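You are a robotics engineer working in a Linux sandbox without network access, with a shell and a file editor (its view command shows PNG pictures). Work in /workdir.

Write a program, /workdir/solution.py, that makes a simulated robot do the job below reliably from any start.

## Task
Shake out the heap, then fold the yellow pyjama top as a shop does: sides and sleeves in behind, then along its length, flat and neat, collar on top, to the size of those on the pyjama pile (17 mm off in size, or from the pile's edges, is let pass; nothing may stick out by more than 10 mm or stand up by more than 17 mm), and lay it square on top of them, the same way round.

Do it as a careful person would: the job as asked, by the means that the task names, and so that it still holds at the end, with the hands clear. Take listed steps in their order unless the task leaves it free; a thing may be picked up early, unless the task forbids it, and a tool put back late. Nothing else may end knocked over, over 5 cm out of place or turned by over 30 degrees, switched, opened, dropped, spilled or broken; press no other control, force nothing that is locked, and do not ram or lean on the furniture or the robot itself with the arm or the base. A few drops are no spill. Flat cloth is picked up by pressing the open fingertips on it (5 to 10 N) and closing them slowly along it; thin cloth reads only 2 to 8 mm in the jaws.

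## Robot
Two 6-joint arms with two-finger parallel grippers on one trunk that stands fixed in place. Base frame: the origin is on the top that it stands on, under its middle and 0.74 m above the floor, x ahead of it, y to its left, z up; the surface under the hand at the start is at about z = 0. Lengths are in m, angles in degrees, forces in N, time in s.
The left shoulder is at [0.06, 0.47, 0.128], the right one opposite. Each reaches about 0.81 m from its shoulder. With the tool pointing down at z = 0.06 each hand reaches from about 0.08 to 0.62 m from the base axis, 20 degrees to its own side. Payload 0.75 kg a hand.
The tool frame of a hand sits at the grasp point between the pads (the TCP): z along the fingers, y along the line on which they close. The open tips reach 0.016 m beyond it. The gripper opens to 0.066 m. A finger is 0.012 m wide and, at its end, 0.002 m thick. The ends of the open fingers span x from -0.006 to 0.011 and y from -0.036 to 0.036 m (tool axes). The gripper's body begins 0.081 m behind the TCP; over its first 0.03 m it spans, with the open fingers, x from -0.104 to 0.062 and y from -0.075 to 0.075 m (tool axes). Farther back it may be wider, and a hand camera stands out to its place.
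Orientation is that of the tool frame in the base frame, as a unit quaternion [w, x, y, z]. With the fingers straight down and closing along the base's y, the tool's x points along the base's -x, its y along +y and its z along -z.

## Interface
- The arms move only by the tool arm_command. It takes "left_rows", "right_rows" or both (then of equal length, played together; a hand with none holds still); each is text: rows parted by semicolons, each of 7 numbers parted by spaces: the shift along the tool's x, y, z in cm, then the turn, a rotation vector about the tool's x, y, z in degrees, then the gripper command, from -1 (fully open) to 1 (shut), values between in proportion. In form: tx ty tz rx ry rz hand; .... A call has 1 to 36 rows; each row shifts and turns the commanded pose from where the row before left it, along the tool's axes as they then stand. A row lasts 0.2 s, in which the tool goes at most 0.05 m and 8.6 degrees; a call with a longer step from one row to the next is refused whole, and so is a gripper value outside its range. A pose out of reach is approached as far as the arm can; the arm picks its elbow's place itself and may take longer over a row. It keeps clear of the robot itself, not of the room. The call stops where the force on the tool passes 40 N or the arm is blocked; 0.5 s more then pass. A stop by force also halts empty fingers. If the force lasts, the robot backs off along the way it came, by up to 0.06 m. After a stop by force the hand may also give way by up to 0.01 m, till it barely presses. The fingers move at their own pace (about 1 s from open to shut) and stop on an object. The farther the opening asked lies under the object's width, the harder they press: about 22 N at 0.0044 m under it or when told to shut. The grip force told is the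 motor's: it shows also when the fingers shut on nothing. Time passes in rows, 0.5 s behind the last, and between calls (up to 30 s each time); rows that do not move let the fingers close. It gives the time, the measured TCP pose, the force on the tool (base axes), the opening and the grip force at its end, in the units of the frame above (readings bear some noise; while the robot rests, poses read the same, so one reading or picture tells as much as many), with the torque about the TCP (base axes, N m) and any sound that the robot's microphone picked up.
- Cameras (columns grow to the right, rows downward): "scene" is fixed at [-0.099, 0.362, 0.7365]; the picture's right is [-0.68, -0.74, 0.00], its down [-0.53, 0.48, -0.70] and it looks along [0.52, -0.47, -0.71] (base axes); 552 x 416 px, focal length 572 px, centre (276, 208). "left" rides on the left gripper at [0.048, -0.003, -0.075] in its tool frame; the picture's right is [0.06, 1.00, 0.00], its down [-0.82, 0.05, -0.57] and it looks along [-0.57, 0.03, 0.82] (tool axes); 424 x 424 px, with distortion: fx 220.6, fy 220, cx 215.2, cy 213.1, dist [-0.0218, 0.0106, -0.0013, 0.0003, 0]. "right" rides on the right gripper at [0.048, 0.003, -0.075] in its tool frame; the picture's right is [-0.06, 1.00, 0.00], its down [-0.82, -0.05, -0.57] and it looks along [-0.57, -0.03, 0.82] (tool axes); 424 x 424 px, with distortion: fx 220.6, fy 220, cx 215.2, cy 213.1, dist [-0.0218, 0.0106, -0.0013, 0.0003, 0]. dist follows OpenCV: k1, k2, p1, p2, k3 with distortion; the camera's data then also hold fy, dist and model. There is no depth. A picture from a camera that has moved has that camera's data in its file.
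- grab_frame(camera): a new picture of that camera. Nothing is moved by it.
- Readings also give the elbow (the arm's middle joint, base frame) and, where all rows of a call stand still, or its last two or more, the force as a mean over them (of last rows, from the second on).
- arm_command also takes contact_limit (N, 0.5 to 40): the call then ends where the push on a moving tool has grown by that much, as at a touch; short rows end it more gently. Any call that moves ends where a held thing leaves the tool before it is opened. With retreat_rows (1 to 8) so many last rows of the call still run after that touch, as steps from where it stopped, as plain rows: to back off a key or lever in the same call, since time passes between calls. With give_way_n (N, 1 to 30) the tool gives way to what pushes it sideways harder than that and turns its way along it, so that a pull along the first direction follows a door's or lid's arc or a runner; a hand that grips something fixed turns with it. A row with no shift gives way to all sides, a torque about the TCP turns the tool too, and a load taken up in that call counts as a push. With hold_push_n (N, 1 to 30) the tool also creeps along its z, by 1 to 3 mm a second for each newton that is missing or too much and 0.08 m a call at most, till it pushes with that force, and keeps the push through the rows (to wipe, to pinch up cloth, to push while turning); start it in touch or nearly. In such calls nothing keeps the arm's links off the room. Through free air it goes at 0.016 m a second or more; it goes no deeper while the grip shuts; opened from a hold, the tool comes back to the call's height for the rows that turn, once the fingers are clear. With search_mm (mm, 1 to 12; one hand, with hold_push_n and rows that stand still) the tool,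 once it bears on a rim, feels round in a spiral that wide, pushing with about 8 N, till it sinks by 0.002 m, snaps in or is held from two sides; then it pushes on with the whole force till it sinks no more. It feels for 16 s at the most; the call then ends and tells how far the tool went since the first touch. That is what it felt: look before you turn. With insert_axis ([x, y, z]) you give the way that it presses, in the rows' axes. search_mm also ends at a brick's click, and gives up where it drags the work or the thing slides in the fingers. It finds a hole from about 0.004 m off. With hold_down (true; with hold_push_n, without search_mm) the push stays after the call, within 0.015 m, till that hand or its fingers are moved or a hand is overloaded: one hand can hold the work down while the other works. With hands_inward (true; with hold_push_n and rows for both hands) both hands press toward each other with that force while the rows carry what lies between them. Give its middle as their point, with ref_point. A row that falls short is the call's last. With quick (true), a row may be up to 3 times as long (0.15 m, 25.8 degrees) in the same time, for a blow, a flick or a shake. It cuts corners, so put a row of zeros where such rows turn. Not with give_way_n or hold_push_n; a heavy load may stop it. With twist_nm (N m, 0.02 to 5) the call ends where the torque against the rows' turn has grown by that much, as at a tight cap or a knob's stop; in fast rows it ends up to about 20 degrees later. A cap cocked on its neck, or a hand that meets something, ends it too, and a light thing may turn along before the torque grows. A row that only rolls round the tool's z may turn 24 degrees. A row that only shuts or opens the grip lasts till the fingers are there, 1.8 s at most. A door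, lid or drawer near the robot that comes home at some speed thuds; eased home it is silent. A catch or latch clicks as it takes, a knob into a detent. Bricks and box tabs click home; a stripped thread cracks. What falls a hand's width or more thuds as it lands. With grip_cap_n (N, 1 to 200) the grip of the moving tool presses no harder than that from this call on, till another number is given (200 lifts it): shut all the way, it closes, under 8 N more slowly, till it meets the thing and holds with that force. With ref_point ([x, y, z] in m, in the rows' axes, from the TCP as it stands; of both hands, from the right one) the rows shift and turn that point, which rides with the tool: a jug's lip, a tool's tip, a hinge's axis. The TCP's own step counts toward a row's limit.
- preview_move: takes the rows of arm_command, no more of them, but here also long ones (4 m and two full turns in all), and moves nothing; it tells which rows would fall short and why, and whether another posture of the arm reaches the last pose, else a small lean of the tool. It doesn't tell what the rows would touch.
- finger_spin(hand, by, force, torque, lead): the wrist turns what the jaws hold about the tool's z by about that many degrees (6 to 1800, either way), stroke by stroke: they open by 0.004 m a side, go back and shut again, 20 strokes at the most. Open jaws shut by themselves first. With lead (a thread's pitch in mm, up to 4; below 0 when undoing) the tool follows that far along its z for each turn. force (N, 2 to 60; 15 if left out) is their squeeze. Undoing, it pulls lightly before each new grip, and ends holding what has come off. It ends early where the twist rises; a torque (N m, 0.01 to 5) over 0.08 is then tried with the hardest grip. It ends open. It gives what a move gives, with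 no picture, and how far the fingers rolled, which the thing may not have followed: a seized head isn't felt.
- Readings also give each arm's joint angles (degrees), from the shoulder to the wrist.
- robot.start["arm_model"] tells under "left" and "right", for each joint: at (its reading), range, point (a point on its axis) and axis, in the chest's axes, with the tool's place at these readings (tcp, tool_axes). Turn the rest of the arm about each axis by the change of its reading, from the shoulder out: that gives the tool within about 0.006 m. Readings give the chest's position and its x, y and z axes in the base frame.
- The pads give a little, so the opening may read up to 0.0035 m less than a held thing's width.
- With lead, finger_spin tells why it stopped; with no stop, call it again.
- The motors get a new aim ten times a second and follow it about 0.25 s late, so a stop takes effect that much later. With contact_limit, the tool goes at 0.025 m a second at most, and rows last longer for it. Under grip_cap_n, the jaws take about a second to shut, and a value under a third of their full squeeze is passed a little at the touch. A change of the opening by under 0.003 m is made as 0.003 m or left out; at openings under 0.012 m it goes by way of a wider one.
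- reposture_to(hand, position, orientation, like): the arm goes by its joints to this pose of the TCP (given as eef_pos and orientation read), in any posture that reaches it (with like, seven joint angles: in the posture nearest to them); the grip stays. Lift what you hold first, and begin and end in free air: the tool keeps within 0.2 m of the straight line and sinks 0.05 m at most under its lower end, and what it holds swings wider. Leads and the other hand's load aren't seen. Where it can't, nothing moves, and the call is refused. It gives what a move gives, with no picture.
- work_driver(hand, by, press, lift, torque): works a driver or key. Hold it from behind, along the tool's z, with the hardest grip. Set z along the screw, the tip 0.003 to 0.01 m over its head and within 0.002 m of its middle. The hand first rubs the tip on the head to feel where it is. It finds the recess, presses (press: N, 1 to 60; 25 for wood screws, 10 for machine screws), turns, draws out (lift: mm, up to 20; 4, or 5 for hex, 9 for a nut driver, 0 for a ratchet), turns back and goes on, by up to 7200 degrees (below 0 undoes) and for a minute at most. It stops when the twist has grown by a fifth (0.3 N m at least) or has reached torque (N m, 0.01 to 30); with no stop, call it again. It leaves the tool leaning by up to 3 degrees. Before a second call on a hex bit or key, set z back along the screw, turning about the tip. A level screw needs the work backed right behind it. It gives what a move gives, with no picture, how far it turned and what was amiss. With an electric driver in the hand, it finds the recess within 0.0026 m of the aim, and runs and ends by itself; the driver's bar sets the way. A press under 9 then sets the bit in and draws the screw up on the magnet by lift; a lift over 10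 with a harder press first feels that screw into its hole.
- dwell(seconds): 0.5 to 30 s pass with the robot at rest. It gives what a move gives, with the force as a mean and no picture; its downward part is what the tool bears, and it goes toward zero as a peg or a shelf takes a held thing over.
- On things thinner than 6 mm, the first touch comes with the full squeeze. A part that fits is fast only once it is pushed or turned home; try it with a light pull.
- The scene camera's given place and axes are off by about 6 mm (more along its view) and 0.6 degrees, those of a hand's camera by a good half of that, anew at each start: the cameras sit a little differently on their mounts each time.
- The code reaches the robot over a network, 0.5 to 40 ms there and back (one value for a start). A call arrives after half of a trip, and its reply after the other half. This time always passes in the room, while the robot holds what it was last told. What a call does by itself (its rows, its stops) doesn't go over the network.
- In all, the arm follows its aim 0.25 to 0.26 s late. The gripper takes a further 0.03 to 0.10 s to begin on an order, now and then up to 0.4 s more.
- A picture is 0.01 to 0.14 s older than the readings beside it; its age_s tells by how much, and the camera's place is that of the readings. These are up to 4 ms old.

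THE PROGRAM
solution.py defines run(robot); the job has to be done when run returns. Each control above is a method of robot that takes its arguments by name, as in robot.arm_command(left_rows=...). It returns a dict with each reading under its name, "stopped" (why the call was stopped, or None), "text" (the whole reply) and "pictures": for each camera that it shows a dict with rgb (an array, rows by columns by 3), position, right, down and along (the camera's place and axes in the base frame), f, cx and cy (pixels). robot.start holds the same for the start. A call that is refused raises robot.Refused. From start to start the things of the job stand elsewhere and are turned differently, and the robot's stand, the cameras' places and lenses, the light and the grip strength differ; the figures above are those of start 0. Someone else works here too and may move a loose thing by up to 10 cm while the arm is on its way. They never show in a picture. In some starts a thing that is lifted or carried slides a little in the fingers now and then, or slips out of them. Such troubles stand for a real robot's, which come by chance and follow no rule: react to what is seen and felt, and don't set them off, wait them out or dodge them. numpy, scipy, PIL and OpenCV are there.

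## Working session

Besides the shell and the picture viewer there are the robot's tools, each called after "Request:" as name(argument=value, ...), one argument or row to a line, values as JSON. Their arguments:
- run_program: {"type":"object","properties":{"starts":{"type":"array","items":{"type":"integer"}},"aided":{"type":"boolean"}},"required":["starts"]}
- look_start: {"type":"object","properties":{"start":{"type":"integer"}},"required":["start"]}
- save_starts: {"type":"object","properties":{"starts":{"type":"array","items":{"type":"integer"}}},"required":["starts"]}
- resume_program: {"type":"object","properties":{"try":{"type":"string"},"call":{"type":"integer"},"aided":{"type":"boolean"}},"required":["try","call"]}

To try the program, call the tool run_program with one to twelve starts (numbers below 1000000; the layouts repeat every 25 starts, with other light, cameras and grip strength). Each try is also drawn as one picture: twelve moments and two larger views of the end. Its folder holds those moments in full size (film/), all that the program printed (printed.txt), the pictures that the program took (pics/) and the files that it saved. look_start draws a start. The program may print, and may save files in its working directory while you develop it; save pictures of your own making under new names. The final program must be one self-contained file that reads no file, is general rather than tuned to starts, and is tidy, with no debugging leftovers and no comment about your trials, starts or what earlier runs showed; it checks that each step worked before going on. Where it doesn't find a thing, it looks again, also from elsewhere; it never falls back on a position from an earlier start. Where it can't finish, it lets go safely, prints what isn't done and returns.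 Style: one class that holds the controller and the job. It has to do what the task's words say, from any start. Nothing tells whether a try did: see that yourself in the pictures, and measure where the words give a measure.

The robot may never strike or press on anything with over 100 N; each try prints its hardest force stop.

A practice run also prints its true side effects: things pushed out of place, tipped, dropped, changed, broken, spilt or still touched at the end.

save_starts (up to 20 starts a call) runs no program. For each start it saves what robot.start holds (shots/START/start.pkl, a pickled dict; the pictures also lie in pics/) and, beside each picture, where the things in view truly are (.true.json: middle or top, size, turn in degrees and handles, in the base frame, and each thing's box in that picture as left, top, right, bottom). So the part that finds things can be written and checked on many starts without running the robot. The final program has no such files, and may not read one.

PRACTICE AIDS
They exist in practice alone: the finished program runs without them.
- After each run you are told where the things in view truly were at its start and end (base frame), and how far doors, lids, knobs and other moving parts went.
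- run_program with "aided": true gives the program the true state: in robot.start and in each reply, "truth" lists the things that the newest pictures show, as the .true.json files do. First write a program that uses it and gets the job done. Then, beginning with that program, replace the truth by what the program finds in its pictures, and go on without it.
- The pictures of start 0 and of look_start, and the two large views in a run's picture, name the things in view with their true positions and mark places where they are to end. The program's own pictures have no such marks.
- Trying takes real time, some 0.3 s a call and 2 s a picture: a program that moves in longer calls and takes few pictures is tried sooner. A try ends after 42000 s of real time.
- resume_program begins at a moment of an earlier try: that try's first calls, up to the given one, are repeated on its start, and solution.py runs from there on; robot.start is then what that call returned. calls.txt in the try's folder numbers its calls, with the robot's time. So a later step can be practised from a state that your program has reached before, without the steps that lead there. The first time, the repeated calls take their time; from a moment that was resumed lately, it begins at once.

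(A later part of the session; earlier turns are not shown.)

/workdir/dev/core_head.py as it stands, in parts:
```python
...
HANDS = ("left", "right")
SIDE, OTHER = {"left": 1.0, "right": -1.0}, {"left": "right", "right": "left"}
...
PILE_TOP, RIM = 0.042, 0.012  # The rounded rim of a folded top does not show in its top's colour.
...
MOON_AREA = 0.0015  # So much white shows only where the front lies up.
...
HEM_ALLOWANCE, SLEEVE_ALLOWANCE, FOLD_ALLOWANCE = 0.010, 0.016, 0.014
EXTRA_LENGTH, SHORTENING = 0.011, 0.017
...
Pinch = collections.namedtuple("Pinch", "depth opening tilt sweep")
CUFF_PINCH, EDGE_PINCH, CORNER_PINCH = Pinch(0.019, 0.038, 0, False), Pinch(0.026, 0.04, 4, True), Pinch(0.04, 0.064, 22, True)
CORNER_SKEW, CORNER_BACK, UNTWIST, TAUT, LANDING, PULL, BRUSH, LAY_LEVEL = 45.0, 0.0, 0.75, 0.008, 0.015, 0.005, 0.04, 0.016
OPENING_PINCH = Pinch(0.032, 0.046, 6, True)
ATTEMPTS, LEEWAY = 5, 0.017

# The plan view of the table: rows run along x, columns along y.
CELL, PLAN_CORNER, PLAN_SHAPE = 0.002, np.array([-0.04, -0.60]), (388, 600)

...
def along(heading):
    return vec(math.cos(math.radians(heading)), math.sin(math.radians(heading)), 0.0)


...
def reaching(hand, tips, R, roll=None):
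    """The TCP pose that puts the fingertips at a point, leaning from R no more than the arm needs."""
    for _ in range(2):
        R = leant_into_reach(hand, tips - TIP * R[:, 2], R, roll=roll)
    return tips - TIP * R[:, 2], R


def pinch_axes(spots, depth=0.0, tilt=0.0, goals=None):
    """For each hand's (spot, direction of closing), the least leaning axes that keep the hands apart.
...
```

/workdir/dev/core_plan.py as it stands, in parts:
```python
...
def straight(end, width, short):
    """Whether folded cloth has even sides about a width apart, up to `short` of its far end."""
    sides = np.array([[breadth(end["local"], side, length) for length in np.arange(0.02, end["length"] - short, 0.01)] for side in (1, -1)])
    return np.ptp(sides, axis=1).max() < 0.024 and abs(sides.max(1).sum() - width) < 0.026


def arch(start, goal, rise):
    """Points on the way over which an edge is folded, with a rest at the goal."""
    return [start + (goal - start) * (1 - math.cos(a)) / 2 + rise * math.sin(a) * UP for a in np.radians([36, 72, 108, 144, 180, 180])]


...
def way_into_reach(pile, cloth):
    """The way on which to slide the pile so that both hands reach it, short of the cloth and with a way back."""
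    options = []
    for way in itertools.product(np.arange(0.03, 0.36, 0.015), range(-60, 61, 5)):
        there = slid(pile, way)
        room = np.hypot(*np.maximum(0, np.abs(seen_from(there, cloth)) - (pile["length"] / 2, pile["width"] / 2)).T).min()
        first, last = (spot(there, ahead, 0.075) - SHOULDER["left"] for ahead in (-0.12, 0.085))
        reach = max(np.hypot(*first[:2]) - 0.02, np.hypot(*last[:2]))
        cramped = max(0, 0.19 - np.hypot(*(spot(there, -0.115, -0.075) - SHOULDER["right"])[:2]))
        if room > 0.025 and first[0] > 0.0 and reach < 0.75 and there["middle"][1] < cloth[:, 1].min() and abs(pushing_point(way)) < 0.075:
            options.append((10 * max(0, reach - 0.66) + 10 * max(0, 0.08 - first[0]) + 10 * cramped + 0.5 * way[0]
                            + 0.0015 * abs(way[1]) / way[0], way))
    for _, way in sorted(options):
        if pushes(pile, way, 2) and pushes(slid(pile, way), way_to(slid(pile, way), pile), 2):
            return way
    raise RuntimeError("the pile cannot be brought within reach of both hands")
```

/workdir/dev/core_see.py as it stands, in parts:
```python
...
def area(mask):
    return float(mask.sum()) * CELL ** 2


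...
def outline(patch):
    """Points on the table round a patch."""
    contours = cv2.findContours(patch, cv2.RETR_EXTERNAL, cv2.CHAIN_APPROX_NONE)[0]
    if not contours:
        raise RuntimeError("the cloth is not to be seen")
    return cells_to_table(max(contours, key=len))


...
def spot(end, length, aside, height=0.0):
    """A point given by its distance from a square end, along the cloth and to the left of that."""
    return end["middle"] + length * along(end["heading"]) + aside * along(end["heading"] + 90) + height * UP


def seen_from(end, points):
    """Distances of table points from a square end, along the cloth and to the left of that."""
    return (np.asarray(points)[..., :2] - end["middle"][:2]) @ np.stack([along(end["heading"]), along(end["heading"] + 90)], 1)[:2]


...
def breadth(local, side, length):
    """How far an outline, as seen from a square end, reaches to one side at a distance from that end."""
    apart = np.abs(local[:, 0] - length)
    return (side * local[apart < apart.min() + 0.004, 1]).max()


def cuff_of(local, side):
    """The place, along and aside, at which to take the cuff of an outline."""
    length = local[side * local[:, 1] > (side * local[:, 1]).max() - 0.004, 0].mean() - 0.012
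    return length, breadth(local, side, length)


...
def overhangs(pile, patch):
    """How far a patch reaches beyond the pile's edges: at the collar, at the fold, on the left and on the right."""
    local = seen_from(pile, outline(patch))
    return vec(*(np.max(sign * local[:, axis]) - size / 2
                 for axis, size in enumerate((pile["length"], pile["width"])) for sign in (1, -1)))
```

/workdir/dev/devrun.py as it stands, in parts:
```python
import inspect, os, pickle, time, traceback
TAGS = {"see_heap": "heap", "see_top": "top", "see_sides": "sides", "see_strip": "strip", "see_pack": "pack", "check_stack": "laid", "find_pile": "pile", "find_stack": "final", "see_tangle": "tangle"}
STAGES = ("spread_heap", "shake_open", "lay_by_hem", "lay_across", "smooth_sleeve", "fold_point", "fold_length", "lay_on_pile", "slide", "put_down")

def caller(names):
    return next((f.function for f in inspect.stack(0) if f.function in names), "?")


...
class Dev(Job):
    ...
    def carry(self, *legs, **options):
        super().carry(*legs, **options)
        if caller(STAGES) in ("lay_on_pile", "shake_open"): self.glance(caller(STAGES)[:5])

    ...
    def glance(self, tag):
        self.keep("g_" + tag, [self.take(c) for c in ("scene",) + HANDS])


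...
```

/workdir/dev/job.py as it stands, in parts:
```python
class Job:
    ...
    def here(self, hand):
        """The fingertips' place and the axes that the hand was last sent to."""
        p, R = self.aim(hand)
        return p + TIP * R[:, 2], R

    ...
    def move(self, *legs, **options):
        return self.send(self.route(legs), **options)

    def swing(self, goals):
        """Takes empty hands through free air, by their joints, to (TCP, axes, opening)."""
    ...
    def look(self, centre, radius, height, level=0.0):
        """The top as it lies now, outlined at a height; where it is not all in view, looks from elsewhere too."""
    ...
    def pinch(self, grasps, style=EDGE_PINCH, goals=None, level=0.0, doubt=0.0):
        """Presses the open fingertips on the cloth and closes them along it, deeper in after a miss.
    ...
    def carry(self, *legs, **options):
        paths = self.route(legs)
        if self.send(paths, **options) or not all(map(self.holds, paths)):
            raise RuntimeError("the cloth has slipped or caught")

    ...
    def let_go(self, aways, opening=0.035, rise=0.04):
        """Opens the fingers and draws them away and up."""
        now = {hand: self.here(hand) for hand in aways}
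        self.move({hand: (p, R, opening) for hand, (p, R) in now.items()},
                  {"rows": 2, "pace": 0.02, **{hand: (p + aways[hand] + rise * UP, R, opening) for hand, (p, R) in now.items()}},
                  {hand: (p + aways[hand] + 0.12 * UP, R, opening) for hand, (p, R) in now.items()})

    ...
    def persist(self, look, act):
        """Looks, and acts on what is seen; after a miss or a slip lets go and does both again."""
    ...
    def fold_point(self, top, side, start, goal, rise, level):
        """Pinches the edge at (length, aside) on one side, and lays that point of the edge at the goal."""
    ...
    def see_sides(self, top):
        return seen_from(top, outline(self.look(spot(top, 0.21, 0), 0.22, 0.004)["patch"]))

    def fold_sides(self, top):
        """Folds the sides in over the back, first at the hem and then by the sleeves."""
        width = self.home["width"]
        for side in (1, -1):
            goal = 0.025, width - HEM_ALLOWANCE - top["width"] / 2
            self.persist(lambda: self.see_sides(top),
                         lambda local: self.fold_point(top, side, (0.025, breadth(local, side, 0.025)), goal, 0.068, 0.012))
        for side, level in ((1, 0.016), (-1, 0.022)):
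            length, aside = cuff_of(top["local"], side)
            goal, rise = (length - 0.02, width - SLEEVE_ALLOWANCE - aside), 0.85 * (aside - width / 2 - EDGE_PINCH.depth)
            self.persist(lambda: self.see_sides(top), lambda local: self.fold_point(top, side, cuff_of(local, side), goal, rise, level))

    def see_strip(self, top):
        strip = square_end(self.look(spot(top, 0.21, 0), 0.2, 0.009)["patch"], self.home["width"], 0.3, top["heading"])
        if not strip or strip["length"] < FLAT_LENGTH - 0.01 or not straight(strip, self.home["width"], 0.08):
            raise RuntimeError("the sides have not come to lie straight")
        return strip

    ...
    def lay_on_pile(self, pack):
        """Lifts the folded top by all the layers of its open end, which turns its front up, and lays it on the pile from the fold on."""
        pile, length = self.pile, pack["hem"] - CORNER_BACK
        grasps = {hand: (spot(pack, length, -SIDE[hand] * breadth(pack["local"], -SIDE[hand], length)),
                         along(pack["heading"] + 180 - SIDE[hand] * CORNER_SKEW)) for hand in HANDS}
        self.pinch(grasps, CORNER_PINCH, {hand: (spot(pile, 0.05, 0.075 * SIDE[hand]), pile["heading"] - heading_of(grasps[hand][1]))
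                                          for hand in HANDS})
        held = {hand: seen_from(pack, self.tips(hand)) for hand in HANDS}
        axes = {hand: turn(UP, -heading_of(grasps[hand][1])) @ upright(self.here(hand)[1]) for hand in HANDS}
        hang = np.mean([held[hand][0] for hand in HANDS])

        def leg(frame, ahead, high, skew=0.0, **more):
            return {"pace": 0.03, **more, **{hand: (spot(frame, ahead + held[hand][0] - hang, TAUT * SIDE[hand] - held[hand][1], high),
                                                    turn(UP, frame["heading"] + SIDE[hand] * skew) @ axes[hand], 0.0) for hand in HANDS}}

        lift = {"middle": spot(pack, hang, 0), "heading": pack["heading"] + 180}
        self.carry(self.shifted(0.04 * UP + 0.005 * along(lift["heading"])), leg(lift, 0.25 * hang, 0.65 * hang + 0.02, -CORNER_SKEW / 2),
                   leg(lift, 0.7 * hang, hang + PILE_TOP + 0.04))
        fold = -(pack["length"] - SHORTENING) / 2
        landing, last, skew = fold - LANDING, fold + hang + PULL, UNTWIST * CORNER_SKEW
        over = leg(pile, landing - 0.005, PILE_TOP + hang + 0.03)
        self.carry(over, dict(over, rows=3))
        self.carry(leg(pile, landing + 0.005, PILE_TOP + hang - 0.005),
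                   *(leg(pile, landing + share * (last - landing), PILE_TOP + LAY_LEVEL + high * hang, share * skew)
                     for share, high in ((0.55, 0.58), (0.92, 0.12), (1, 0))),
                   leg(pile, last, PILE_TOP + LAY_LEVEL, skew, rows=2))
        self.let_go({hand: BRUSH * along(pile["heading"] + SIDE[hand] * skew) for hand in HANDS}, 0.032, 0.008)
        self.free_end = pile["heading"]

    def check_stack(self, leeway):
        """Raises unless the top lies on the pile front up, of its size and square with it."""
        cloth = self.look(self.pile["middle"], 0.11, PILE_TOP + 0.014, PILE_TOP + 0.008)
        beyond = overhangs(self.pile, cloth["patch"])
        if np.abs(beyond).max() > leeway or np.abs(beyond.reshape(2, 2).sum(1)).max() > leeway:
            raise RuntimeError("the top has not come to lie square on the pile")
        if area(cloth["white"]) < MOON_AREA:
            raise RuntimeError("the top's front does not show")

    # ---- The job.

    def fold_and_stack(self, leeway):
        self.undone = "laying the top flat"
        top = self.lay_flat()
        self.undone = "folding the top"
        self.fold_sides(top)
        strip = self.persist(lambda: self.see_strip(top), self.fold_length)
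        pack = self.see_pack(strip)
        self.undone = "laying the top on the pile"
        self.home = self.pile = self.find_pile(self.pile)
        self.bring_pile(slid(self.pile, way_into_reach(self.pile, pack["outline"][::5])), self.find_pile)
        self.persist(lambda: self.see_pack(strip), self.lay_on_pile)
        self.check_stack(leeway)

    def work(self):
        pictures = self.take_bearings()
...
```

View /workdir/pics/v.png

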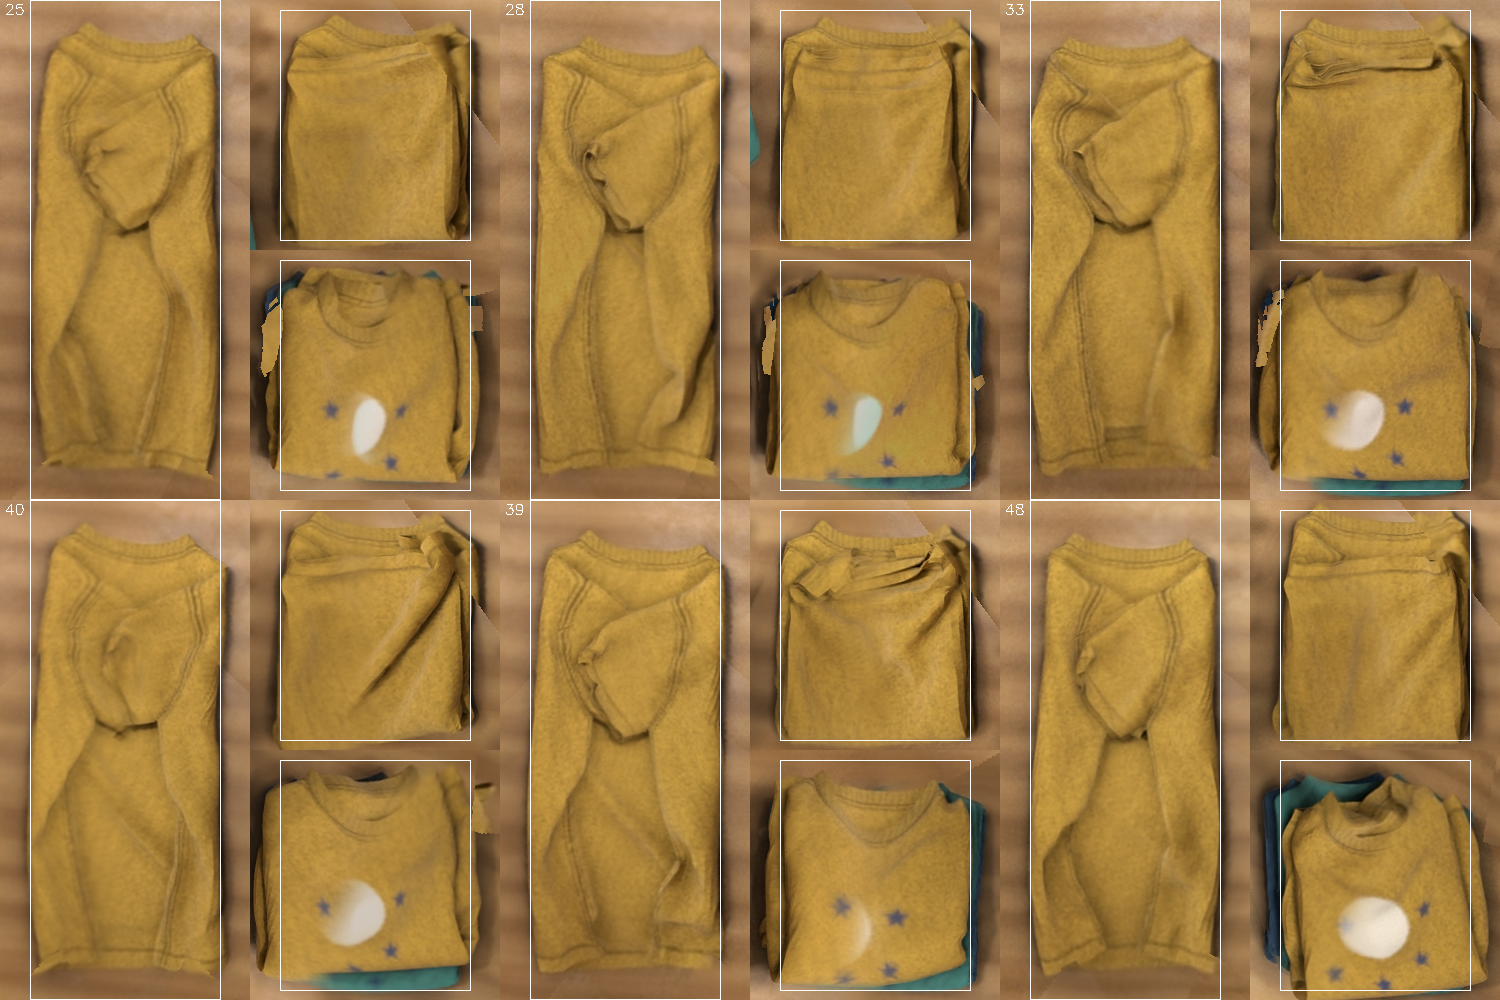

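```bash
cd /workdir/dev; cat fk fake2.py; cp job.py old/job_c7.py; cp core_plan.py old/core_plan_c7.py; cp core_head.py old/core_head_c7.py
for s in 28 29 33 39 36 40 45; do echo "== $s"; grep -E "PRINT|SEE_TOP|STOP" ../runs/025_start$s/log.txt | cut -c1-230 | head -24; done | head -130
```

```text
#!/bin/bash
cd /workdir; python3 dev/fake2.py 0 1 2 3 4 5 6 7 8 9 10 11 12 > /tmp/a.txt 2>&1 & python3 dev/fake2.py 13 14 15 16 17 18 19 20 21 22 23 24 > /tmp/b.txt 2>&1; wait
cat /tmp/a.txt /tmp/b.txt | cut -c1-130 | uniq -w 25 | grep -v "pretend\|^done\| real \|slipped or caught\.$" | paste -sd' ' | sed 's/releases [0-9]*/\n/g' | grep -n -v "^ *sim time [0-9]* $"
"""kinematic stand-in with a flat painted world"""
import random, pickle, sys, os, glob, json, numpy as np, cv2
from scipy.spatial.transform import Rotation as Rot
src = open('/workdir/solution.py').read(); ns = {}; exec(src, ns); globals().update({k: v for k, v in ns.items() if not k.startswith('__')})
def shirt(kind, hem, heading):
    e = {"middle": vec(*hem, 0), "heading": heading}
    h = {"flat": [(0, .162), (.25, .162), (.245, .22), (.33, .236), (.375, .155), (.43, .058), (.41, 0)],
         "flop": [(0, .162), (.2, .162), (.26, .24), (.28, .22), (.28, 0)], "strip": [(0, .095), (.41, .095), (.43, .058), (.41, 0)],
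         "laid": [(0, .095), (.21, .095), (.229, .058), (.21, 0)], "pack": [(.19, .095), (.41, .095), (.43, .058), (.41, 0)]}[kind]
    P = np.array([spot(e, *q, {"laid": 0.056, "pack": 0.014, "strip": 0.009}.get(kind, 0)) for q in h + [(a, -b) for a, b in h[::-1]]])
    return P, [spot(e, .015, .15), spot(e, .015, -.15), spot(e, .32, -.25), spot(e, .32, .25)]
class Fake:
    class Refused(Exception): pass
    def __init__(s, n):
        s.start = pickle.load(open(f'/workdir/shots/{n}/start.pkl', 'rb')); s.cur = dict(s.start); s.t = 0; s.n = n
        s.P = {h: (np.array(s.start[h + '_eef_pos']), Rot.from_quat(np.roll(s.start[h + '_orientation'], -1))) for h in HANDS}
        s.mount = {}
        for h in HANDS:
            p, R = s.P[h]; pic = s.start['pictures'][h]; s.mount[h] = (R.inv().apply(pic['position'] - p), R.inv().as_matrix() @ camera_axes(pic))
        for f in glob.glob(f'/workdir/shots/{n}/pics/*.true.json'):
            for t in json.load(open(f))['things']:
                if 'folded' in t['name'] and t['centre'][2] > 0.025: s.pile = t
        s.B = n % 25 in (2, 5, 8, 9, 11, 12, 20, 21, 23); s.releases = 0; s.closed = False; s.low = 9; s.gap = 9
    def arm_command(s, quick=False, **kw):
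        for h in HANDS:
            if h + '_rows' not in kw: continue
            p, R = s.P[h]; rows = [np.array(r.split(), float) for r in kw[h + '_rows'].split(';')]; k = 3 if quick else 1
            assert len(rows) <= 36
            for r in rows:
                assert np.linalg.norm(r[:3]) <= 5.0 * k and np.linalg.norm(r[3:6]) <= 8.6 * k and abs(r[6]) <= 1, r
                p = p + R.apply(r[:3] / 100); R = R * Rot.from_rotvec(r[3:6], degrees=True)
                if s.t > 3 and not feasible(h, p, R.as_matrix(), -0.5): print('infeasible', s.t, h, p.round(3), inverse_kinematics(h, p, R.as_matrix()))
            if 'hold_push_n' in kw: p = p + 0.008 * R.apply(kw.get('insert_axis', [0, 0, 1]))
            s.P[h] = (p, R); s.cur[h + '_eef_pos'] = list(p); s.cur[h + '_orientation'] = list(np.roll(R.as_quat(), 1)); s.cur[h + '_finger_gap'] = max(0.004, 0.033 * (1 - r[6]))
            if 'hold_push_n' in kw: s.P[h] = (p + 0.005 * R.apply(kw.get('insert_axis', [0, 0, 1])), R)
            q = inverse_kinematics(h, p, R.as_matrix()) * JOINT_SIGN[h]; s.cur[h + '_joint angles'] = list(np.insert(q, 2, 0))
        closed = any(s.cur[h + '_finger_gap'] < 0.005 for h in HANDS); s.releases += s.closed and not closed; s.closed = closed
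        s.t += 0.5 + 0.2 * len(rows); s.cur['time_s'] = s.t; s.cur['stopped'] = None
        if closed and 'hold_push_n' not in kw and random.random() < s.chance:
            s.cur['stopped'] = 'left the tool'; s.cur[random.choice([h for h in HANDS if s.cur[h + '_finger_gap'] < 0.005]) + '_finger_gap'] = 0.0
        return dict(s.cur)
    def reposture_to(s, hand, position, orientation, like=None):
        s.P[hand] = (np.array(position), Rot.from_quat(np.roll(orientation, -1))); s.t += 1
        return dict(s.cur)
    state = 'heap'; chance = float(os.environ.get('SLIP', 0))
    def world(s):
        k = s.state; hem, hd = (0.548, 0.05), 178
        if k == 'heap': return np.array([(.2, .07, 0), (.224, .156, 0), (.33, .14, 0), (.39, .02, 0), (.344, -.056, 0), (.25, -.03, 0)]), None, None
        if k == 'lay1': return (*shirt('flop', (0.49, 0.03), 176), vec(0.25, 0.04, 0) if s.B else None)
        if k == 'opened': return (*shirt('flop', (0.54, 0.09), 176), vec(0.3, 0.09, 0) if s.B else None)
        if k == 'across': return (*shirt('flop', (0.34, -0.03), 92), None)
        if k == 'near': return (*shirt('flat', (0.165, 0.05), 2), vec(0.42, 0.04, 0))
        if k == 'laid':
            e = {"middle": vec(*s.pile['centre'][:2], 0), "heading": s.pile['yaw'] + 90}
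            return (*shirt('laid', spot(e, -0.1145, 0)[:2], e['heading']), spot(e, -0.04, 0, 0.056))
        return (*shirt(k, hem, hd), None)
    def grab_frame(s, camera):
        pic = dict(s.start['pictures'][camera])
        if camera in HANDS:
            p, R = s.P[camera]; pic['position'] = p + R.apply(s.mount[camera][0]); pic['right'], pic['down'], pic['along'] = (R.as_matrix() @ s.mount[camera][1]).T
        pic['place'], pic['view'] = np.array(pic['position']), camera_axes(pic)
        im = np.zeros_like(pic['rgb']); im[:] = (165, 120, 78)
        def fill(P, c):
            P = np.vstack([np.linspace(a, b, 20) for a, b in zip(P, np.roll(P, -1, 0))]); cv2.fillPoly(im, [np.round(project(pic, P)[0] * 8).astype('i4')], c, cv2.LINE_AA, 3)
        disc = lambda c: np.array([c + 0.03 * along(a) for a in range(0, 360, 20)])
        e = {"middle": vec(*s.pile['centre'][:2], 0.04), "heading": s.pile['yaw'] + 90}
        fill(np.array([spot(e, *q) for q in ((-.11, .09), (.095, .09), (.11, .055), (.095, 0), (.11, -.055), (.095, -.09), (-.11, -.09))]), (60, 130, 120)); fill(disc(spot(e, -0.04, 0)), (220, 220, 215))
        P, own, moon = s.world(); fill(P, (175, 138, 58))
        if moon is not None: fill(disc(moon), (220, 220, 215))
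        pic['rgb'] = im; s.t += 0.05
        return dict(s.cur, pictures={camera: pic}, truth=[dict(name='yellow', neck=[0,0,1], top_z=0, own_corners=0)])
def hook(r):
    J = ns['Job']
    def after(name, f):
        def g(self, *a):
            out = getattr(J, name)(self, *a); f(self, *a); return out
        setattr(ns['Dev'], name, g)
    to = lambda k: lambda self, *a: setattr(r, 'state', k)
    after('slide', lambda self, way: setattr(r, 'pile', dict(centre=self.pile['middle'], yaw=self.pile['heading'] - 90)))
    for name, k in dict(spread_heap='lay1', shake_open='opened', lay_across='across', fold_sides='strip', fold_length='pack', lay_on_pile='laid').items(): after(name, to(k))
    after('lay_by_hem', lambda self, top, side, far: setattr(r, 'state', 'flat' if far else 'near'))
    fails = [1] * int(os.environ.get('REDO', 0))
    def check(self, *a):
        if fails: fails.pop(); raise RuntimeError('pretend')
    after('check_stack', check)
if __name__ == '__main__':
    ns['calibrate'] = lambda pics: ({c: np.zeros(12) for c in HANDS + ('scene',)}, {c: 9999 for c in HANDS + ('scene',)})
    for n in sys.argv[1:]:
        os.system(f'rm -rf /tmp/fk_start{n}; mkdir -p /tmp/fk_start{n}'); os.chdir(f'/tmp/fk_start{n}'); random.seed(int(n))
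        r = Fake(int(n)); hook(r); ns['run'](r); sys.stdout.write(f'sim time {round(r.t)} releases {r.releases}\n')
== 28
[118.4 665 #106] SEE_TOP {'middle': array([0.502, 0.02 , 0.   ]), 'heading': 175.704, 'width': 0.32, 'fit': 0.992, 'length': 0.298, 'face_up': False, 'curled': []}
[159.2 1025 #129] SEE_TOP {'middle': array([0.157, 0.058, 0.   ]), 'heading': 0.009, 'width': 0.32, 'fit': 0.999, 'length': 0.44, 'face_up': True, 'curled': [1]}
[179.5 1142 #145] SEE_TOP {'middle': array([0.159, 0.057, 0.   ]), 'heading': 1.324, 'width': 0.32, 'fit': 0.998, 'length': 0.433, 'face_up': True, 'curled': []}
[221.3 1437 #170] SEE_TOP {'middle': array([0.55 , 0.059, 0.   ]), 'heading': -178.595, 'width': 0.325, 'fit': 0.999, 'length': 0.44, 'face_up': False, 'curled': []}
[401.0 2379 #308] STOP lay_on_pile stopped in row 4 (left hand): the force on the tool passed its limit at 45 N (the readings are from after the stop); the commanded pose is now the measured one
[440.0 3244 #339] PRINT While laying the top on the pile, the top has not come to lie square on the pile: shaking it out anew.
[485.7 3636 #394] STOP shake_open stopped in row 2 (right hand): the force on the tool changed by as much as was asked; the commanded pose now lies on the row's line, as far along as the tool got
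[525.3 3816 #427] SEE_TOP None
[554.4 4119 #442] STOP shake_open stopped in row 2 (right hand): the force on the tool changed by as much as was asked; the commanded pose now lies on the row's line, as far along as the tool got
[571.2 4234 #462] SEE_TOP None
[616.9 4572 #497] SEE_TOP None
[648.8 4796 #527] SEE_TOP None
[680.3 4995 #557] SEE_TOP {'middle': array([ 0.324, -0.113,  0.   ]), 'heading': 78.419, 'width': 0.309, 'fit': 0.861, 'length': 0.423, 'face_up': False, 'curled': [1, -1]}
[680.3 4995 #557] PRINT While laying the top flat, the cloth lies where the hands cannot pinch it.
[684.9 5002 #569] SEE_TOP {'middle': array([ 0.323, -0.113,  0.   ]), 'heading': 77.888, 'width': 0.308, 'fit': 0.867, 'length': 0.424, 'face_up': False, 'curled': [1, -1]}
[684.9 5002 #569] PRINT While laying the top flat, the cloth lies where the hands cannot pinch it.
[689.2 5008 #581] SEE_TOP {'middle': array([ 0.323, -0.113,  0.   ]), 'heading': 77.833, 'width': 0.308, 'fit': 0.869, 'length': 0.424, 'face_up': False, 'curled': [-1]}
[689.2 5008 #581] PRINT While laying the top flat, the cloth lies where the hands cannot pinch it.
[693.9 5014 #593] SEE_TOP {'middle': array([ 0.323, -0.113,  0.   ]), 'heading': 78.078, 'width': 0.307, 'fit': 0.866, 'length': 0.424, 'face_up': False, 'curled': [1, -1]}
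[693.9 5014 #593] PRINT While laying the top flat, the cloth lies where the hands cannot pinch it.
[698.4 5021 #605] SEE_TOP {'middle': array([ 0.323, -0.113,  0.   ]), 'heading': 77.849, 'width': 0.308, 'fit': 0.87, 'length': 0.424, 'face_up': False, 'curled': [-1]}
[698.4 5021 #605] PRINT While laying the top flat, the cloth lies where the hands cannot pinch it.
[702.9 5027 #617] SEE_TOP {'middle': array([ 0.322, -0.113,  0.   ]), 'heading': 77.734, 'width': 0.308, 'fit': 0.866, 'length': 0.424, 'face_up': False, 'curled': [-1]}
[702.9 5027 #617] PRINT While laying the top flat, the cloth lies where the hands cannot pinch it.
== 29
[119.0 710 #106] SEE_TOP {'middle': array([0.497, 0.023, 0.   ]), 'heading': 175.157, 'width': 0.325, 'fit': 0.987, 'length': 0.29, 'face_up': False, 'curled': [-1]}
[156.0 1019 #129] SEE_TOP {'middle': array([0.154, 0.042, 0.   ]), 'heading': -0.206, 'width': 0.324, 'fit': 0.998, 'length': 0.443, 'face_up': True, 'curled': [1]}
[176.0 1131 #145] SEE_TOP {'middle': array([0.155, 0.042, 0.   ]), 'heading': 2.345, 'width': 0.326, 'fit': 0.998, 'length': 0.435, 'face_up': True, 'curled': []}
[212.3 1388 #170] SEE_TOP {'middle': array([0.551, 0.045, 0.   ]), 'heading': -178.938, 'width': 0.33, 'fit': 0.999, 'length': 0.438, 'face_up': False, 'curled': [1, -1]}
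[247.3 1539 #194] SEE_TOP {'middle': array([0.551, 0.045, 0.   ]), 'heading': -179.59, 'width': 0.329, 'fit': 0.998, 'length': 0.434, 'face_up': False, 'curled': []}
[460.1 3089 #360] PRINT While laying the top on the pile, the top has not come to lie square on the pile: shaking it out anew.
[510.1 3863 #400] STOP shake_open stopped in row 2 (right hand): the force on the tool changed by as much as was asked; the commanded pose now lies on the row's line, as far along as the tool got
[551.0 4029 #435] SEE_TOP None
[585.4 4497 #450] STOP shake_open stopped in row 2 (left hand): the force on the tool changed by as much as was asked; the commanded pose now lies on the row's line, as far along as the tool got
[587.0 4516 #451] PRINT While laying the top flat, the cloth has slipped or caught.
[609.9 4694 #470] SEE_TOP None
[641.0 5056 #485] STOP shake_open stopped in row 2 (left hand): the force on the tool changed by as much as was asked; the commanded pose now lies on the row's line, as far along as the tool got
[658.1 5130 #506] SEE_TOP None
[691.6 5339 #537] SEE_TOP {'middle': array([ 0.313, -0.134,  0.   ]), 'heading': 72.047, 'width': 0.312, 'fit': 0.836, 'length': 0.435, 'face_up': False, 'curled': [-1]}
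[691.6 5339 #537] PRINT While laying the top flat, the cloth lies where the hands cannot pinch it.
[697.2 5347 #550] SEE_TOP {'middle': array([ 0.313, -0.135,  0.   ]), 'heading': 71.974, 'width': 0.313, 'fit': 0.829, 'length': 0.435, 'face_up': False, 'curled': [-1]}
[697.2 5347 #550] PRINT While laying the top flat, the cloth lies where the hands cannot pinch it.
[703.3 5355 #563] SEE_TOP {'middle': array([ 0.313, -0.134,  0.   ]), 'heading': 72.095, 'width': 0.312, 'fit': 0.829, 'length': 0.435, 'face_up': False, 'curled': [-1]}
[703.3 5355 #563] PRINT While laying the top flat, the cloth lies where the hands cannot pinch it.
[708.8 5362 #576] SEE_TOP {'middle': array([ 0.313, -0.135,  0.   ]), 'heading': 72.052, 'width': 0.313, 'fit': 0.828, 'length': 0.435, 'face_up': False, 'curled': [-1]}
[708.8 5362 #576] PRINT While laying the top flat, the cloth lies where the hands cannot pinch it.
[714.5 5369 #589] SEE_TOP {'middle': array([ 0.313, -0.134,  0.   ]), 'heading': 72.102, 'width': 0.312, 'fit': 0.832, 'length': 0.435, 'face_up': False, 'curled': [-1]}
[714.5 5369 #589] PRINT While laying the top flat, the cloth lies where the hands cannot pinch it.
[719.4 5376 #601] SEE_TOP {'middle': array([ 0.314, -0.135,  0.   ]), 'heading': 72.297, 'width': 0.312, 'fit': 0.831, 'length': 0.435, 'face_up': False, 'curled': [-1]}
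== 33
[121.8 784 #106] SEE_TOP {'middle': array([0.524, 0.045, 0.   ]), 'heading': -179.179, 'width': 0.322, 'fit': 0.993, 'length': 0.308, 'face_up': True, 'curled': []}
[162.0 1117 #128] SEE_TOP {'middle': array([ 0.348, -0.024,  0.   ]), 'heading': 91.55, 'width': 0.323, 'fit': 0.988, 'length': 0.261, 'face_up': False, 'curled': [1, -1]}
[210.7 1568 #152] SEE_TOP {'middle': array([0.552, 0.036, 0.   ]), 'heading': 178.638, 'width': 0.319, 'fit': 0.999, 'length': 0.434, 'face_up': False, 'curled': []}
[431.2 3171 #317] PRINT While laying the top on the pile, the top has not come to lie square on the pile: shaking it out anew.
[470.3 3630 #354] STOP shake_open stopped in row 2 (left hand): the force on the tool changed by as much as was asked; the commanded pose now lies on the row's line, as far along as the tool got
[511.5 3829 #387] SEE_TOP None
[541.2 4129 #402] STOP shake_open stopped in row 2 (right hand): the force on the tool changed by as much as was asked; the commanded pose now lies on the row's line, as far along as the tool got
[558.5 4233 #422] SEE_TOP None
[605.3 4524 #457] SEE_TOP None
[637.2 4714 #487] SEE_TOP None
[669.4 4918 #517] SEE_TOP {'middle': array([ 0.334, -0.117,  0.   ]), 'heading': 79.064, 'width': 0.304, 'fit': 0.807, 'length': 0.427, 'face_up': False, 'curled': [1, -1]}
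[669.4 4918 #517] PRINT While laying the top flat, the cloth lies where the hands cannot pinch it.
[674.0 4924 #529] SEE_TOP {'middle': array([ 0.335, -0.117,  0.   ]), 'heading': 79.216, 'width': 0.305, 'fit': 0.813, 'length': 0.426, 'face_up': False, 'curled': [1, -1]}
[674.0 4924 #529] PRINT While laying the top flat, the cloth lies where the hands cannot pinch it.
[678.9 4931 #541] SEE_TOP {'middle': array([ 0.335, -0.116,  0.   ]), 'heading': 79.267, 'width': 0.304, 'fit': 0.81, 'length': 0.426, 'face_up': False, 'curled': [1, -1]}
[678.9 4931 #541] PRINT While laying the top flat, the cloth lies where the hands cannot pinch it.
[683.5 4937 #553] SEE_TOP {'middle': array([ 0.334, -0.116,  0.   ]), 'heading': 79.051, 'width': 0.304, 'fit': 0.81, 'length': 0.427, 'face_up': False, 'curled': [1, -1]}
[683.5 4937 #553] PRINT While laying the top flat, the cloth lies where the hands cannot pinch it.
[689.0 4944 #566] SEE_TOP {'middle': array([ 0.334, -0.116,  0.   ]), 'heading': 79.45, 'width': 0.304, 'fit': 0.803, 'length': 0.426, 'face_up': False, 'curled': [1, -1]}
[689.0 4944 #566] PRINT While laying the top flat, the cloth lies where the hands cannot pinch it.
[693.6 4950 #578] SEE_TOP {'middle': array([ 0.335, -0.117,  0.   ]), 'heading': 79.327, 'width': 0.306, 'fit': 0.809, 'length': 0.427, 'face_up': False, 'curled': [1, -1]}
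[693.6 4950 #578] PRINT While laying the top flat, the cloth lies where the hands cannot pinch it.
[693.6 4951 #581] PRINT failed the top does not come to lie flat
[696.0 4953 #585] PRINT 33 real 4953
== 39
[119.0 729 #106] SEE_TOP {'middle': array([0.495, 0.01 , 0.   ]), 'heading': 174.012, 'width': 0.323, 'fit': 0.982, 'length': 0.3, 'face_up': False, 'curled': []}
[159.6 1083 #129] SEE_TOP {'middle': array([0.156, 0.042, 0.   ]), 'heading': 0.194, 'width': 0.326, 'fit': 0.998, 'length': 0.445, 'face_up': True, 'curled': []}
[199.6 1361 #153] SEE_TOP {'middle': array([0.544, 0.048, 0.   ]), 'heading': 179.558, 'width': 0.324, 'fit': 0.995, 'length': 0.443, 'face_up': False, 'curled': [-1]}
[220.8 1434 #170] SEE_TOP {'middle': array([0.545, 0.048, 0.   ]), 'heading': 178.534, 'width': 0.325, 'fit': 0.996, 'length': 0.442, 'face_up': False, 'curled': []}
[343.7 2230 #265] STOP fold_length stopped in row 13 (right hand): the held thing left the tool; the commanded pose is now the measured one
[350.1 2307 #269] STOP fold_length stopped in row 13 (right hand): the held thing left the tool; the commanded pose is now the measured one
[351.8 2332 #271] PRINT While folding the top, the fingers get no hold on the cloth.
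[493.4 3561 #380] PRINT While laying the top on the pile, the top has not come to lie square on the pile: shaking it out anew.
[532.2 4099 #416] STOP shake_open stopped in row 2 (left hand): the force on the tool changed by as much as was asked; the commanded pose now lies on the row's line, as far along as the tool got
[572.8 4274 #450] SEE_TOP None
[602.4 4525 #465] STOP shake_open stopped in row 2 (left hand): the force on the tool changed by as much as was asked; the commanded pose now lies on the row's line, as far along as the tool got
[624.3 4654 #486] SEE_TOP {'middle': array([0.323, 0.223, 0.   ]), 'heading': -85.025, 'width': 0.293, 'fit': 0.995, 'length': 0.368, 'face_up': False, 'curled': [1, -1]}
[624.3 4654 #486] PRINT While laying the top flat, the cloth lies where the hands cannot pinch it.
[629.6 4661 #499] SEE_TOP {'middle': array([0.323, 0.224, 0.   ]), 'heading': -85.415, 'width': 0.296, 'fit': 0.994, 'length': 0.372, 'face_up': False, 'curled': [1, -1]}
[629.6 4661 #499] PRINT While laying the top flat, the cloth lies where the hands cannot pinch it.
[634.2 4668 #511] SEE_TOP {'middle': array([0.322, 0.224, 0.   ]), 'heading': -85.682, 'width': 0.297, 'fit': 0.996, 'length': 0.372, 'face_up': False, 'curled': [1, -1]}
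[634.2 4668 #511] PRINT While laying the top flat, the cloth lies where the hands cannot pinch it.
[639.4 4675 #524] SEE_TOP {'middle': array([0.322, 0.224, 0.   ]), 'heading': -85.188, 'width': 0.295, 'fit': 0.994, 'length': 0.371, 'face_up': False, 'curled': [1, -1]}
[639.4 4675 #524] PRINT While laying the top flat, the cloth lies where the hands cannot pinch it.
[644.2 4681 #536] SEE_TOP {'middle': array([0.322, 0.223, 0.   ]), 'heading': -85.775, 'width': 0.295, 'fit': 0.995, 'length': 0.37, 'face_up': False, 'curled': [1, -1]}
[644.2 4681 #536] PRINT While laying the top flat, the cloth lies where the hands cannot pinch it.
[648.8 4688 #548] SEE_TOP {'middle': array([0.323, 0.223, 0.   ]), 'heading': -85.761, 'width': 0.295, 'fit': 0.995, 'length': 0.372, 'face_up': False, 'curled': [1, -1]}
[648.8 4688 #548] PRINT While laying the top flat, the cloth lies where the hands cannot pinch it.
[653.5 4694 #560] SEE_TOP {'middle': array([0.323, 0.223, 0.   ]), 'heading': -85.826, 'width': 0.293, 'fit': 0.996, 'length': 0.37, 'face_up': False, 'curled': [1, -1]}
== 36
[118.9 911 #106] SEE_TOP {'middle': array([0.492, 0.011, 0.   ]), 'heading': -179.178, 'width': 0.319, 'fit': 0.992, 'length': 0.308, 'face_up': True, 'curled': [1]}
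[159.9 1258 #128] SEE_TOP {'middle': array([ 0.35 , -0.021,  0.   ]), 'heading': 92.656, 'width': 0.324, 'fit': 0.997, 'length': 0.28, 'face_up': False, 'curled': [1, -1]}
[203.7 1565 #152] SEE_TOP {'middle': array([0.549, 0.044, 0.   ]), 'heading': 178.214, 'width': 0.319, 'fit': 0.969, 'length': 0.425, 'face_up': False, 'curled': []}
[405.8 2933 #317] PRINT While laying the top on the pile, the top has not come to lie square on the pile: shaking it out anew.
[446.4 3430 #353] STOP shake_open stopped in row 2 (right hand): the force on the tool changed by as much as was asked; the commanded pose now lies on the row's line, as far along as the tool got
[489.2 3687 #386] SEE_TOP None
[539.5 4253 #402] PRINT While laying the top flat, the fingers get no hold on the cloth.
[553.7 4360 #421] SEE_TOP None
[568.0 4470 #427] STOP shake_open stopped in row 14 (right hand): the force on the tool passed its limit at 51 N (the readings are from after the stop); the commanded pose is now the measured one
[574.7 4559 #431] STOP shake_open stopped in row 14 (right hand): the force on the tool passed its limit at 46 N (the readings are from after the stop); the commanded pose is now the measured one
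[587.9 4705 #438] STOP shake_open stopped in row 14 (right hand): the force on the tool passed its limit at 50 N (the readings are from after the stop); the commanded pose is now the measured one
[590.0 4724 #440] PRINT While laying the top flat, the fingers get no hold on the cloth.
[605.3 4813 #459] SEE_TOP None
[620.5 4904 #465] STOP shake_open stopped in row 14 (right hand): the force on the tool passed its limit at 46 N (the readings are from after the stop); the commanded pose is now the measured one
[627.2 4974 #469] STOP shake_open stopped in row 14 (right hand): the force on the tool passed its limit at 52 N (the readings are from after the stop); the commanded pose is now the measured one
[633.6 5054 #473] STOP shake_open stopped in row 14 (right hand): the force on the tool passed its limit at 53 N (the readings are from after the stop); the commanded pose is now the measured one
[640.4 5124 #477] STOP shake_open stopped in row 14 (right hand): the force on the tool passed its limit at 52 N (the readings are from after the stop); the commanded pose is now the measured one
[642.7 5149 #479] PRINT While laying the top flat, the fingers get no hold on the cloth.
[658.1 5253 #498] SEE_TOP None
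[696.9 5676 #513] STOP shake_open stopped in row 15 (right hand): the force on the tool passed its limit at 47 N (the readings are from after the stop); the commanded pose is now the measured one
[699.0 5695 #515] PRINT While laying the top flat, the fingers get no hold on the cloth.
[713.3 5768 #534] SEE_TOP None
[745.1 6072 #546] STOP shake_open stopped in row 15 (right hand): the force on the tool passed its limit at 42 N (the readings are from after the stop); the commanded pose is now the measured one
[751.6 6143 #550] STOP shake_open stopped in row 14 (right hand): the force on the tool passed its limit at 48 N (the readings are from after the stop); the commanded pose is now the measured one
== 40
[119.7 773 #106] SEE_TOP {'middle': array([0.495, 0.016, 0.   ]), 'heading': 175.064, 'width': 0.316, 'fit': 0.994, 'length': 0.304, 'face_up': False, 'curled': []}
[155.7 1109 #129] SEE_TOP {'middle': array([0.152, 0.058, 0.   ]), 'heading': 2.948, 'width': 0.321, 'fit': 0.987, 'length': 0.448, 'face_up': True, 'curled': [1]}
[175.5 1219 #145] SEE_TOP {'middle': array([0.154, 0.062, 0.   ]), 'heading': 3.529, 'width': 0.319, 'fit': 0.992, 'length': 0.443, 'face_up': True, 'curled': []}
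[219.2 1506 #169] SEE_TOP {'middle': array([0.552, 0.061, 0.   ]), 'heading': -177.442, 'width': 0.319, 'fit': 0.995, 'length': 0.443, 'face_up': False, 'curled': []}
```

```bash
cd /workdir/dev; python3 - <<'E'
import re
s=open('job.py').read()
a=s.index('    def fold_sides(self, top):'); b=s.index('    def see_strip(self, top):')
s=s[:a]+'''    def fold_hem_corners(self, top):
        for side in (1, -1):
            goal = 0.025 + HEM_SHIFT, self.home["width"] - HEM_ALLOWANCE - top["width"] / 2
            self.persist(lambda: self.see_sides(top),
                         lambda local: self.fold_point(top, side, (0.025, breadth(local, side, 0.025)), goal, 0.068, 0.012))

    def fold_sleeves(self, top):
        width = self.home["width"]
        for side, level in ((1, 0.016), (-1, 0.022)):
            length, aside = cuff_of(top["local"], side)
            goal, rise = (length + CUFF_SHIFT, width - SLEEVE_ALLOWANCE - aside), 0.85 * (aside - width / 2 - EDGE_PINCH.depth)
            self.persist(lambda: self.see_sides(top), lambda local: self.fold_point(top, side, cuff_of(local, side), goal, rise, level))

    def fold_sides(self, top):
        """Folds the sides in over the back."""
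        for step in (self.fold_hem_corners, self.fold_sleeves)[::ORDER]:
            step(top)

'''+s[b:]
s=s.replace('''        fold = -(pack["length"] - SHORTENING) / 2
''','''        fold = pack["length"] - SHORTENING - 1.5 * pile["length"]
''')
a=s.index('    def check_stack(self, leeway):'); b=s.index('    # ---- The job.')
s=s[:a]+'''    def see_stack(self):
        """The outline of the top on the pile, as seen from the pile's middle."""
        return seen_from(self.pile, outline(self.look(self.pile["middle"], 0.11, PILE_TOP + 0.014, PILE_TOP + 0.008)["patch"]))

    def draw_out(self, local):
        """Draws the upper half by the collar to the pile's end, which rolls the fold in by half as much."""
        pile, ahead = self.pile, along(self.pile["heading"])
        chest = local[local[:, 0] > local[:, 0].max() - 0.05, 1]
        middle = (chest.max() + chest.min()) / 2
        tips = {hand: breadth(local[:, ::-1], 1, middle + SIDE[hand] * COLLAR_HALF) for hand in HANDS}
        depths = self.pinch({hand: (spot(pile, tips[hand], middle + SIDE[hand] * COLLAR_HALF), -ahead) for hand in HANDS}, COLLAR_PINCH, level=PILE_TOP)
        arches = {hand: arch(self.here(hand)[0], spot(pile, pile["length"] / 2 - depths[hand] + OVERDRAW, SIDE[hand] * (COLLAR_HALF + 0.004), PILE_TOP + 0.012), DRAW_RISE)
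                  for hand in HANDS}
        self.carry(*({**{hand: (p, self.here(hand)[1], 0.0) for hand, p in zip(arches, places)}} for places in zip(*arches.values())))
        self.let_go({hand: 0.022 * ahead for hand in HANDS}, 0.03, 0.012)

    def tuck(self, local):
        """Pushes both sides in at once, level with the pile's edges."""
        pile, opening = self.pile, 0.055
        for ahead in TUCKS:
            def spots(beyond, high):
                return {hand: spot(pile, ahead, SIDE[hand] * (pile["width"] / 2 + beyond), PILE_TOP + high) for hand in HANDS}

            axes = pinch_axes({hand: (place, along(pile["heading"])) for hand, place in spots(0.0, 0.0).items()})

            def leg(beyond, high, **more):
                return {**more, **{hand: (place, axes[hand], opening) for hand, place in spots(beyond, high).items()}}

            self.swing({hand: (*reaching(hand, place, axes[hand]), opening) for hand, place in spots(0.042, 0.1).items()})
            self.move(leg(0.042, TUCK_LOW + 0.02), leg(0.042, TUCK_LOW, rows=2), leg(0.012, TUCK_LOW, pace=0.015),
                      leg(-TUCK_DEPTH, TUCK_HIGH, pace=0.01), leg(-TUCK_DEPTH, TUCK_HIGH, rows=2))
            self.move(leg(0.025, TUCK_HIGH + 0.005, pace=0.02), leg(0.03, 0.1))

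    def check_stack(self, leeway):
        """Raises unless the top lies on the pile front up, of its size and square with it."""
        self.see_stack()
        beyond = overhangs(self.pile, self.cloth["patch"])
        if np.abs(beyond).max() > leeway or np.abs(beyond.reshape(2, 2).sum(1)).max() > leeway:
            raise RuntimeError("the top has not come to lie square on the pile")
        if area(self.cloth["white"]) < MOON_AREA:
            raise RuntimeError("the top's front does not show")

'''+s[b:]
s=s.replace('''        self.check_stack(leeway)

    def work''','''        self.persist(self.see_stack, self.draw_out)
        self.tuck(self.see_stack())
        self.check_stack(leeway)

    def work''')
open('job.py','w').write(s)
s=open('core_head.py').read()
s=s.replace('ATTEMPTS, LEEWAY = 5, 0.017','''ATTEMPTS, LEEWAY = 5, 0.017
HEM_SHIFT, CUFF_SHIFT, ORDER, EVEN = 0.0, 0.0, 1, 0.024
COLLAR_PINCH, COLLAR_HALF, OVERDRAW, DRAW_RISE = Pinch(0.022, 0.038, 4, True), 0.06, 0.004, 0.02
TUCKS, TUCK_LOW, TUCK_HIGH, TUCK_DEPTH = (-0.035,), 0.003, 0.006, 0.012''')
open('core_head.py','w').write(s)
s=open('core_plan.py').read()
s=s.replace("max() < 0.024 and abs(sides.max(1).sum() - width) < 0.026","max() < EVEN and abs(sides.max(1).sum() - width) < EVEN + 0.002")
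s=s.replace("for ahead in (-0.12, 0.085))","for ahead in (-0.13, 0.095))")
open('core_plan.py','w').write(s)
s=open('devrun.py').read()
s=s.replace('"check_stack": "laid"','"see_stack": "laid"').replace('"slide", "put_down")','"slide", "put_down", "draw_out", "tuck")')
s=s.replace('in ("lay_on_pile", "shake_open"): self.glance(caller(STAGES)[:5])','in ("lay_on_pile", "shake_open", "draw_out"): self.glance(caller(STAGES)[:5])')
open('devrun.py','w').write(s)
E
cat > v8.py <<'E'


def variant(s):
    order = [0, 2, 3, 4, 5, 7, 8, 11, 14, 15, 20, 23]
    k = order.index(s % 25) if s % 25 in order else s % 12
    allowance, shift = ((0.010, 0.0), (0.022, 0.0), (0.016, -0.008))[k % 3]
    v = dict(ATTEMPTS=1, LEEWAY=0.05, EVEN=0.04, CORNER_SKEW=40.0, CORNER_BACK=-0.003, EXTRA_LENGTH=0.006, SHORTENING=0.02, PULL=-0.002, LANDING=0.006,
             HEM_ALLOWANCE=allowance, HEM_SHIFT=shift, CUFF_SHIFT=(0.0, 0.012)[k // 3 % 2], ORDER=(1, -1)[k // 6])
    v.update(COLLAR_HALF=(0.06, 0.074)[k % 2], DRAW_RISE=(0.02, 0.035)[k // 2 % 2])
    v.update(TUCK_DEPTH=(0.01, 0.02)[k // 2 % 2], TUCK_HIGH=(0.005, 0.014)[k % 2])
    return v
E
./mk devrun.py v8.py; time ./fk
```

```text
5: While laying the top on the pile, the cloth lies where the hands cannot pinch it. failed the cloth lies where the hands cannot pinch it sim time 366 
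21: While laying the top on the pile, the cloth lies where the hands cannot pinch it. failed the cloth lies where the hands cannot pinch it sim time 371 
26:
real	2m10.094s
user	3m58.547s
sys	0m8.001s
```

```bash
cd /workdir/dev; for s in 4 20; do grep -E "WAY_INTO|FIND_PILE|line [0-9]+, in (draw_out|tuck|lay_on)" /tmp/fk_start$s/log.txt | cut -c1-200 | tail -5; done; grep -h WAY_INTO /tmp/fk_start{0,2,3,5,7,8,11,14,15,23}/log.txt | cut -c1-100;  for s in 0 2 3 5 7 8 11 14 15 23; do grep FIND_PILE /tmp/fk_start$s/log.txt | tail -1 | cut -c1-120; done
```

```text
[302.7 8 #276] FIND_PILE {'middle': array([ 0.442, -0.126,  0.   ]), 'heading': 33.165, 'width': 0.194, 'fit': 1.0, 'length': 0.234}
  File "<string>", line 1282, in draw_out
  File "<string>", line 1282, in draw_out
  File "<string>", line 1282, in draw_out
  File "<string>", line 1282, in draw_out
[308.7 8 #275] FIND_PILE {'middle': array([ 0.448, -0.129,  0.   ]), 'heading': 31.97, 'width': 0.194, 'fit': 1.0, 'length': 0.234}
  File "<string>", line 1282, in draw_out
  File "<string>", line 1282, in draw_out
  File "<string>", line 1282, in draw_out
  File "<string>", line 1282, in draw_out
[283.2 8 #263] WAY_INTO_REACH (0.21, 5)
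[291.2 8 #262] WAY_INTO_REACH (0.24, 0)
[284.4 8 #263] WAY_INTO_REACH (0.18, -20)
[291.2 8 #262] WAY_INTO_REACH (0.225, 0)
[282.4 7 #263] WAY_INTO_REACH (0.15, -10)
[289.8 8 #262] WAY_INTO_REACH (0.255, 20)
[291.0 7 #262] WAY_INTO_REACH (0.30000000000000004, 20)
[284.2 8 #263] WAY_INTO_REACH (0.225, -25)
[282.4 8 #263] WAY_INTO_REACH (0.18, 35)
[290.0 7 #262] WAY_INTO_REACH (0.28500000000000003, 55)
[302.1 8 #276] FIND_PILE {'middle': array([ 0.358, -0.16 ,  0.   ]), 'heading': 7.215, 'width': 0.194, 'fit': 0.997, 'le
[311.1 8 #275] FIND_PILE {'middle': array([ 0.3  , -0.206,  0.   ]), 'heading': 20.878, 'width': 0.194, 'fit': 1.0, 'len
[305.3 9 #276] FIND_PILE {'middle': array([ 0.202, -0.19 ,  0.   ]), 'heading': 11.149, 'width': 0.194, 'fit': 1.0, 'len
[310.7 8 #275] FIND_PILE {'middle': array([ 0.31 , -0.192,  0.   ]), 'heading': 13.069, 'width': 0.194, 'fit': 1.0, 'len
[301.3 8 #276] FIND_PILE {'middle': array([ 0.287, -0.217,  0.   ]), 'heading': 19.114, 'width': 0.194, 'fit': 1.0, 'len
[308.7 8 #275] FIND_PILE {'middle': array([ 0.392, -0.162,  0.   ]), 'heading': 20.926, 'width': 0.194, 'fit': 1.0, 'len
[310.9 7 #275] FIND_PILE {'middle': array([ 0.396, -0.159,  0.   ]), 'heading': 23.13, 'width': 0.194, 'fit': 1.0, 'leng
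[306.3 8 #276] FIND_PILE {'middle': array([ 0.258, -0.177,  0.   ]), 'heading': -4.872, 'width': 0.194, 'fit': 1.0, 'len
[300.9 8 #276] FIND_PILE {'middle': array([ 0.38 , -0.166,  0.   ]), 'heading': 21.011, 'width': 0.194, 'fit': 1.0, 'len
[309.5 7 #275] FIND_PILE {'middle': array([ 0.434, -0.143,  0.   ]), 'heading': 32.171, 'width': 0.194, 'fit': 1.0, 'len
```

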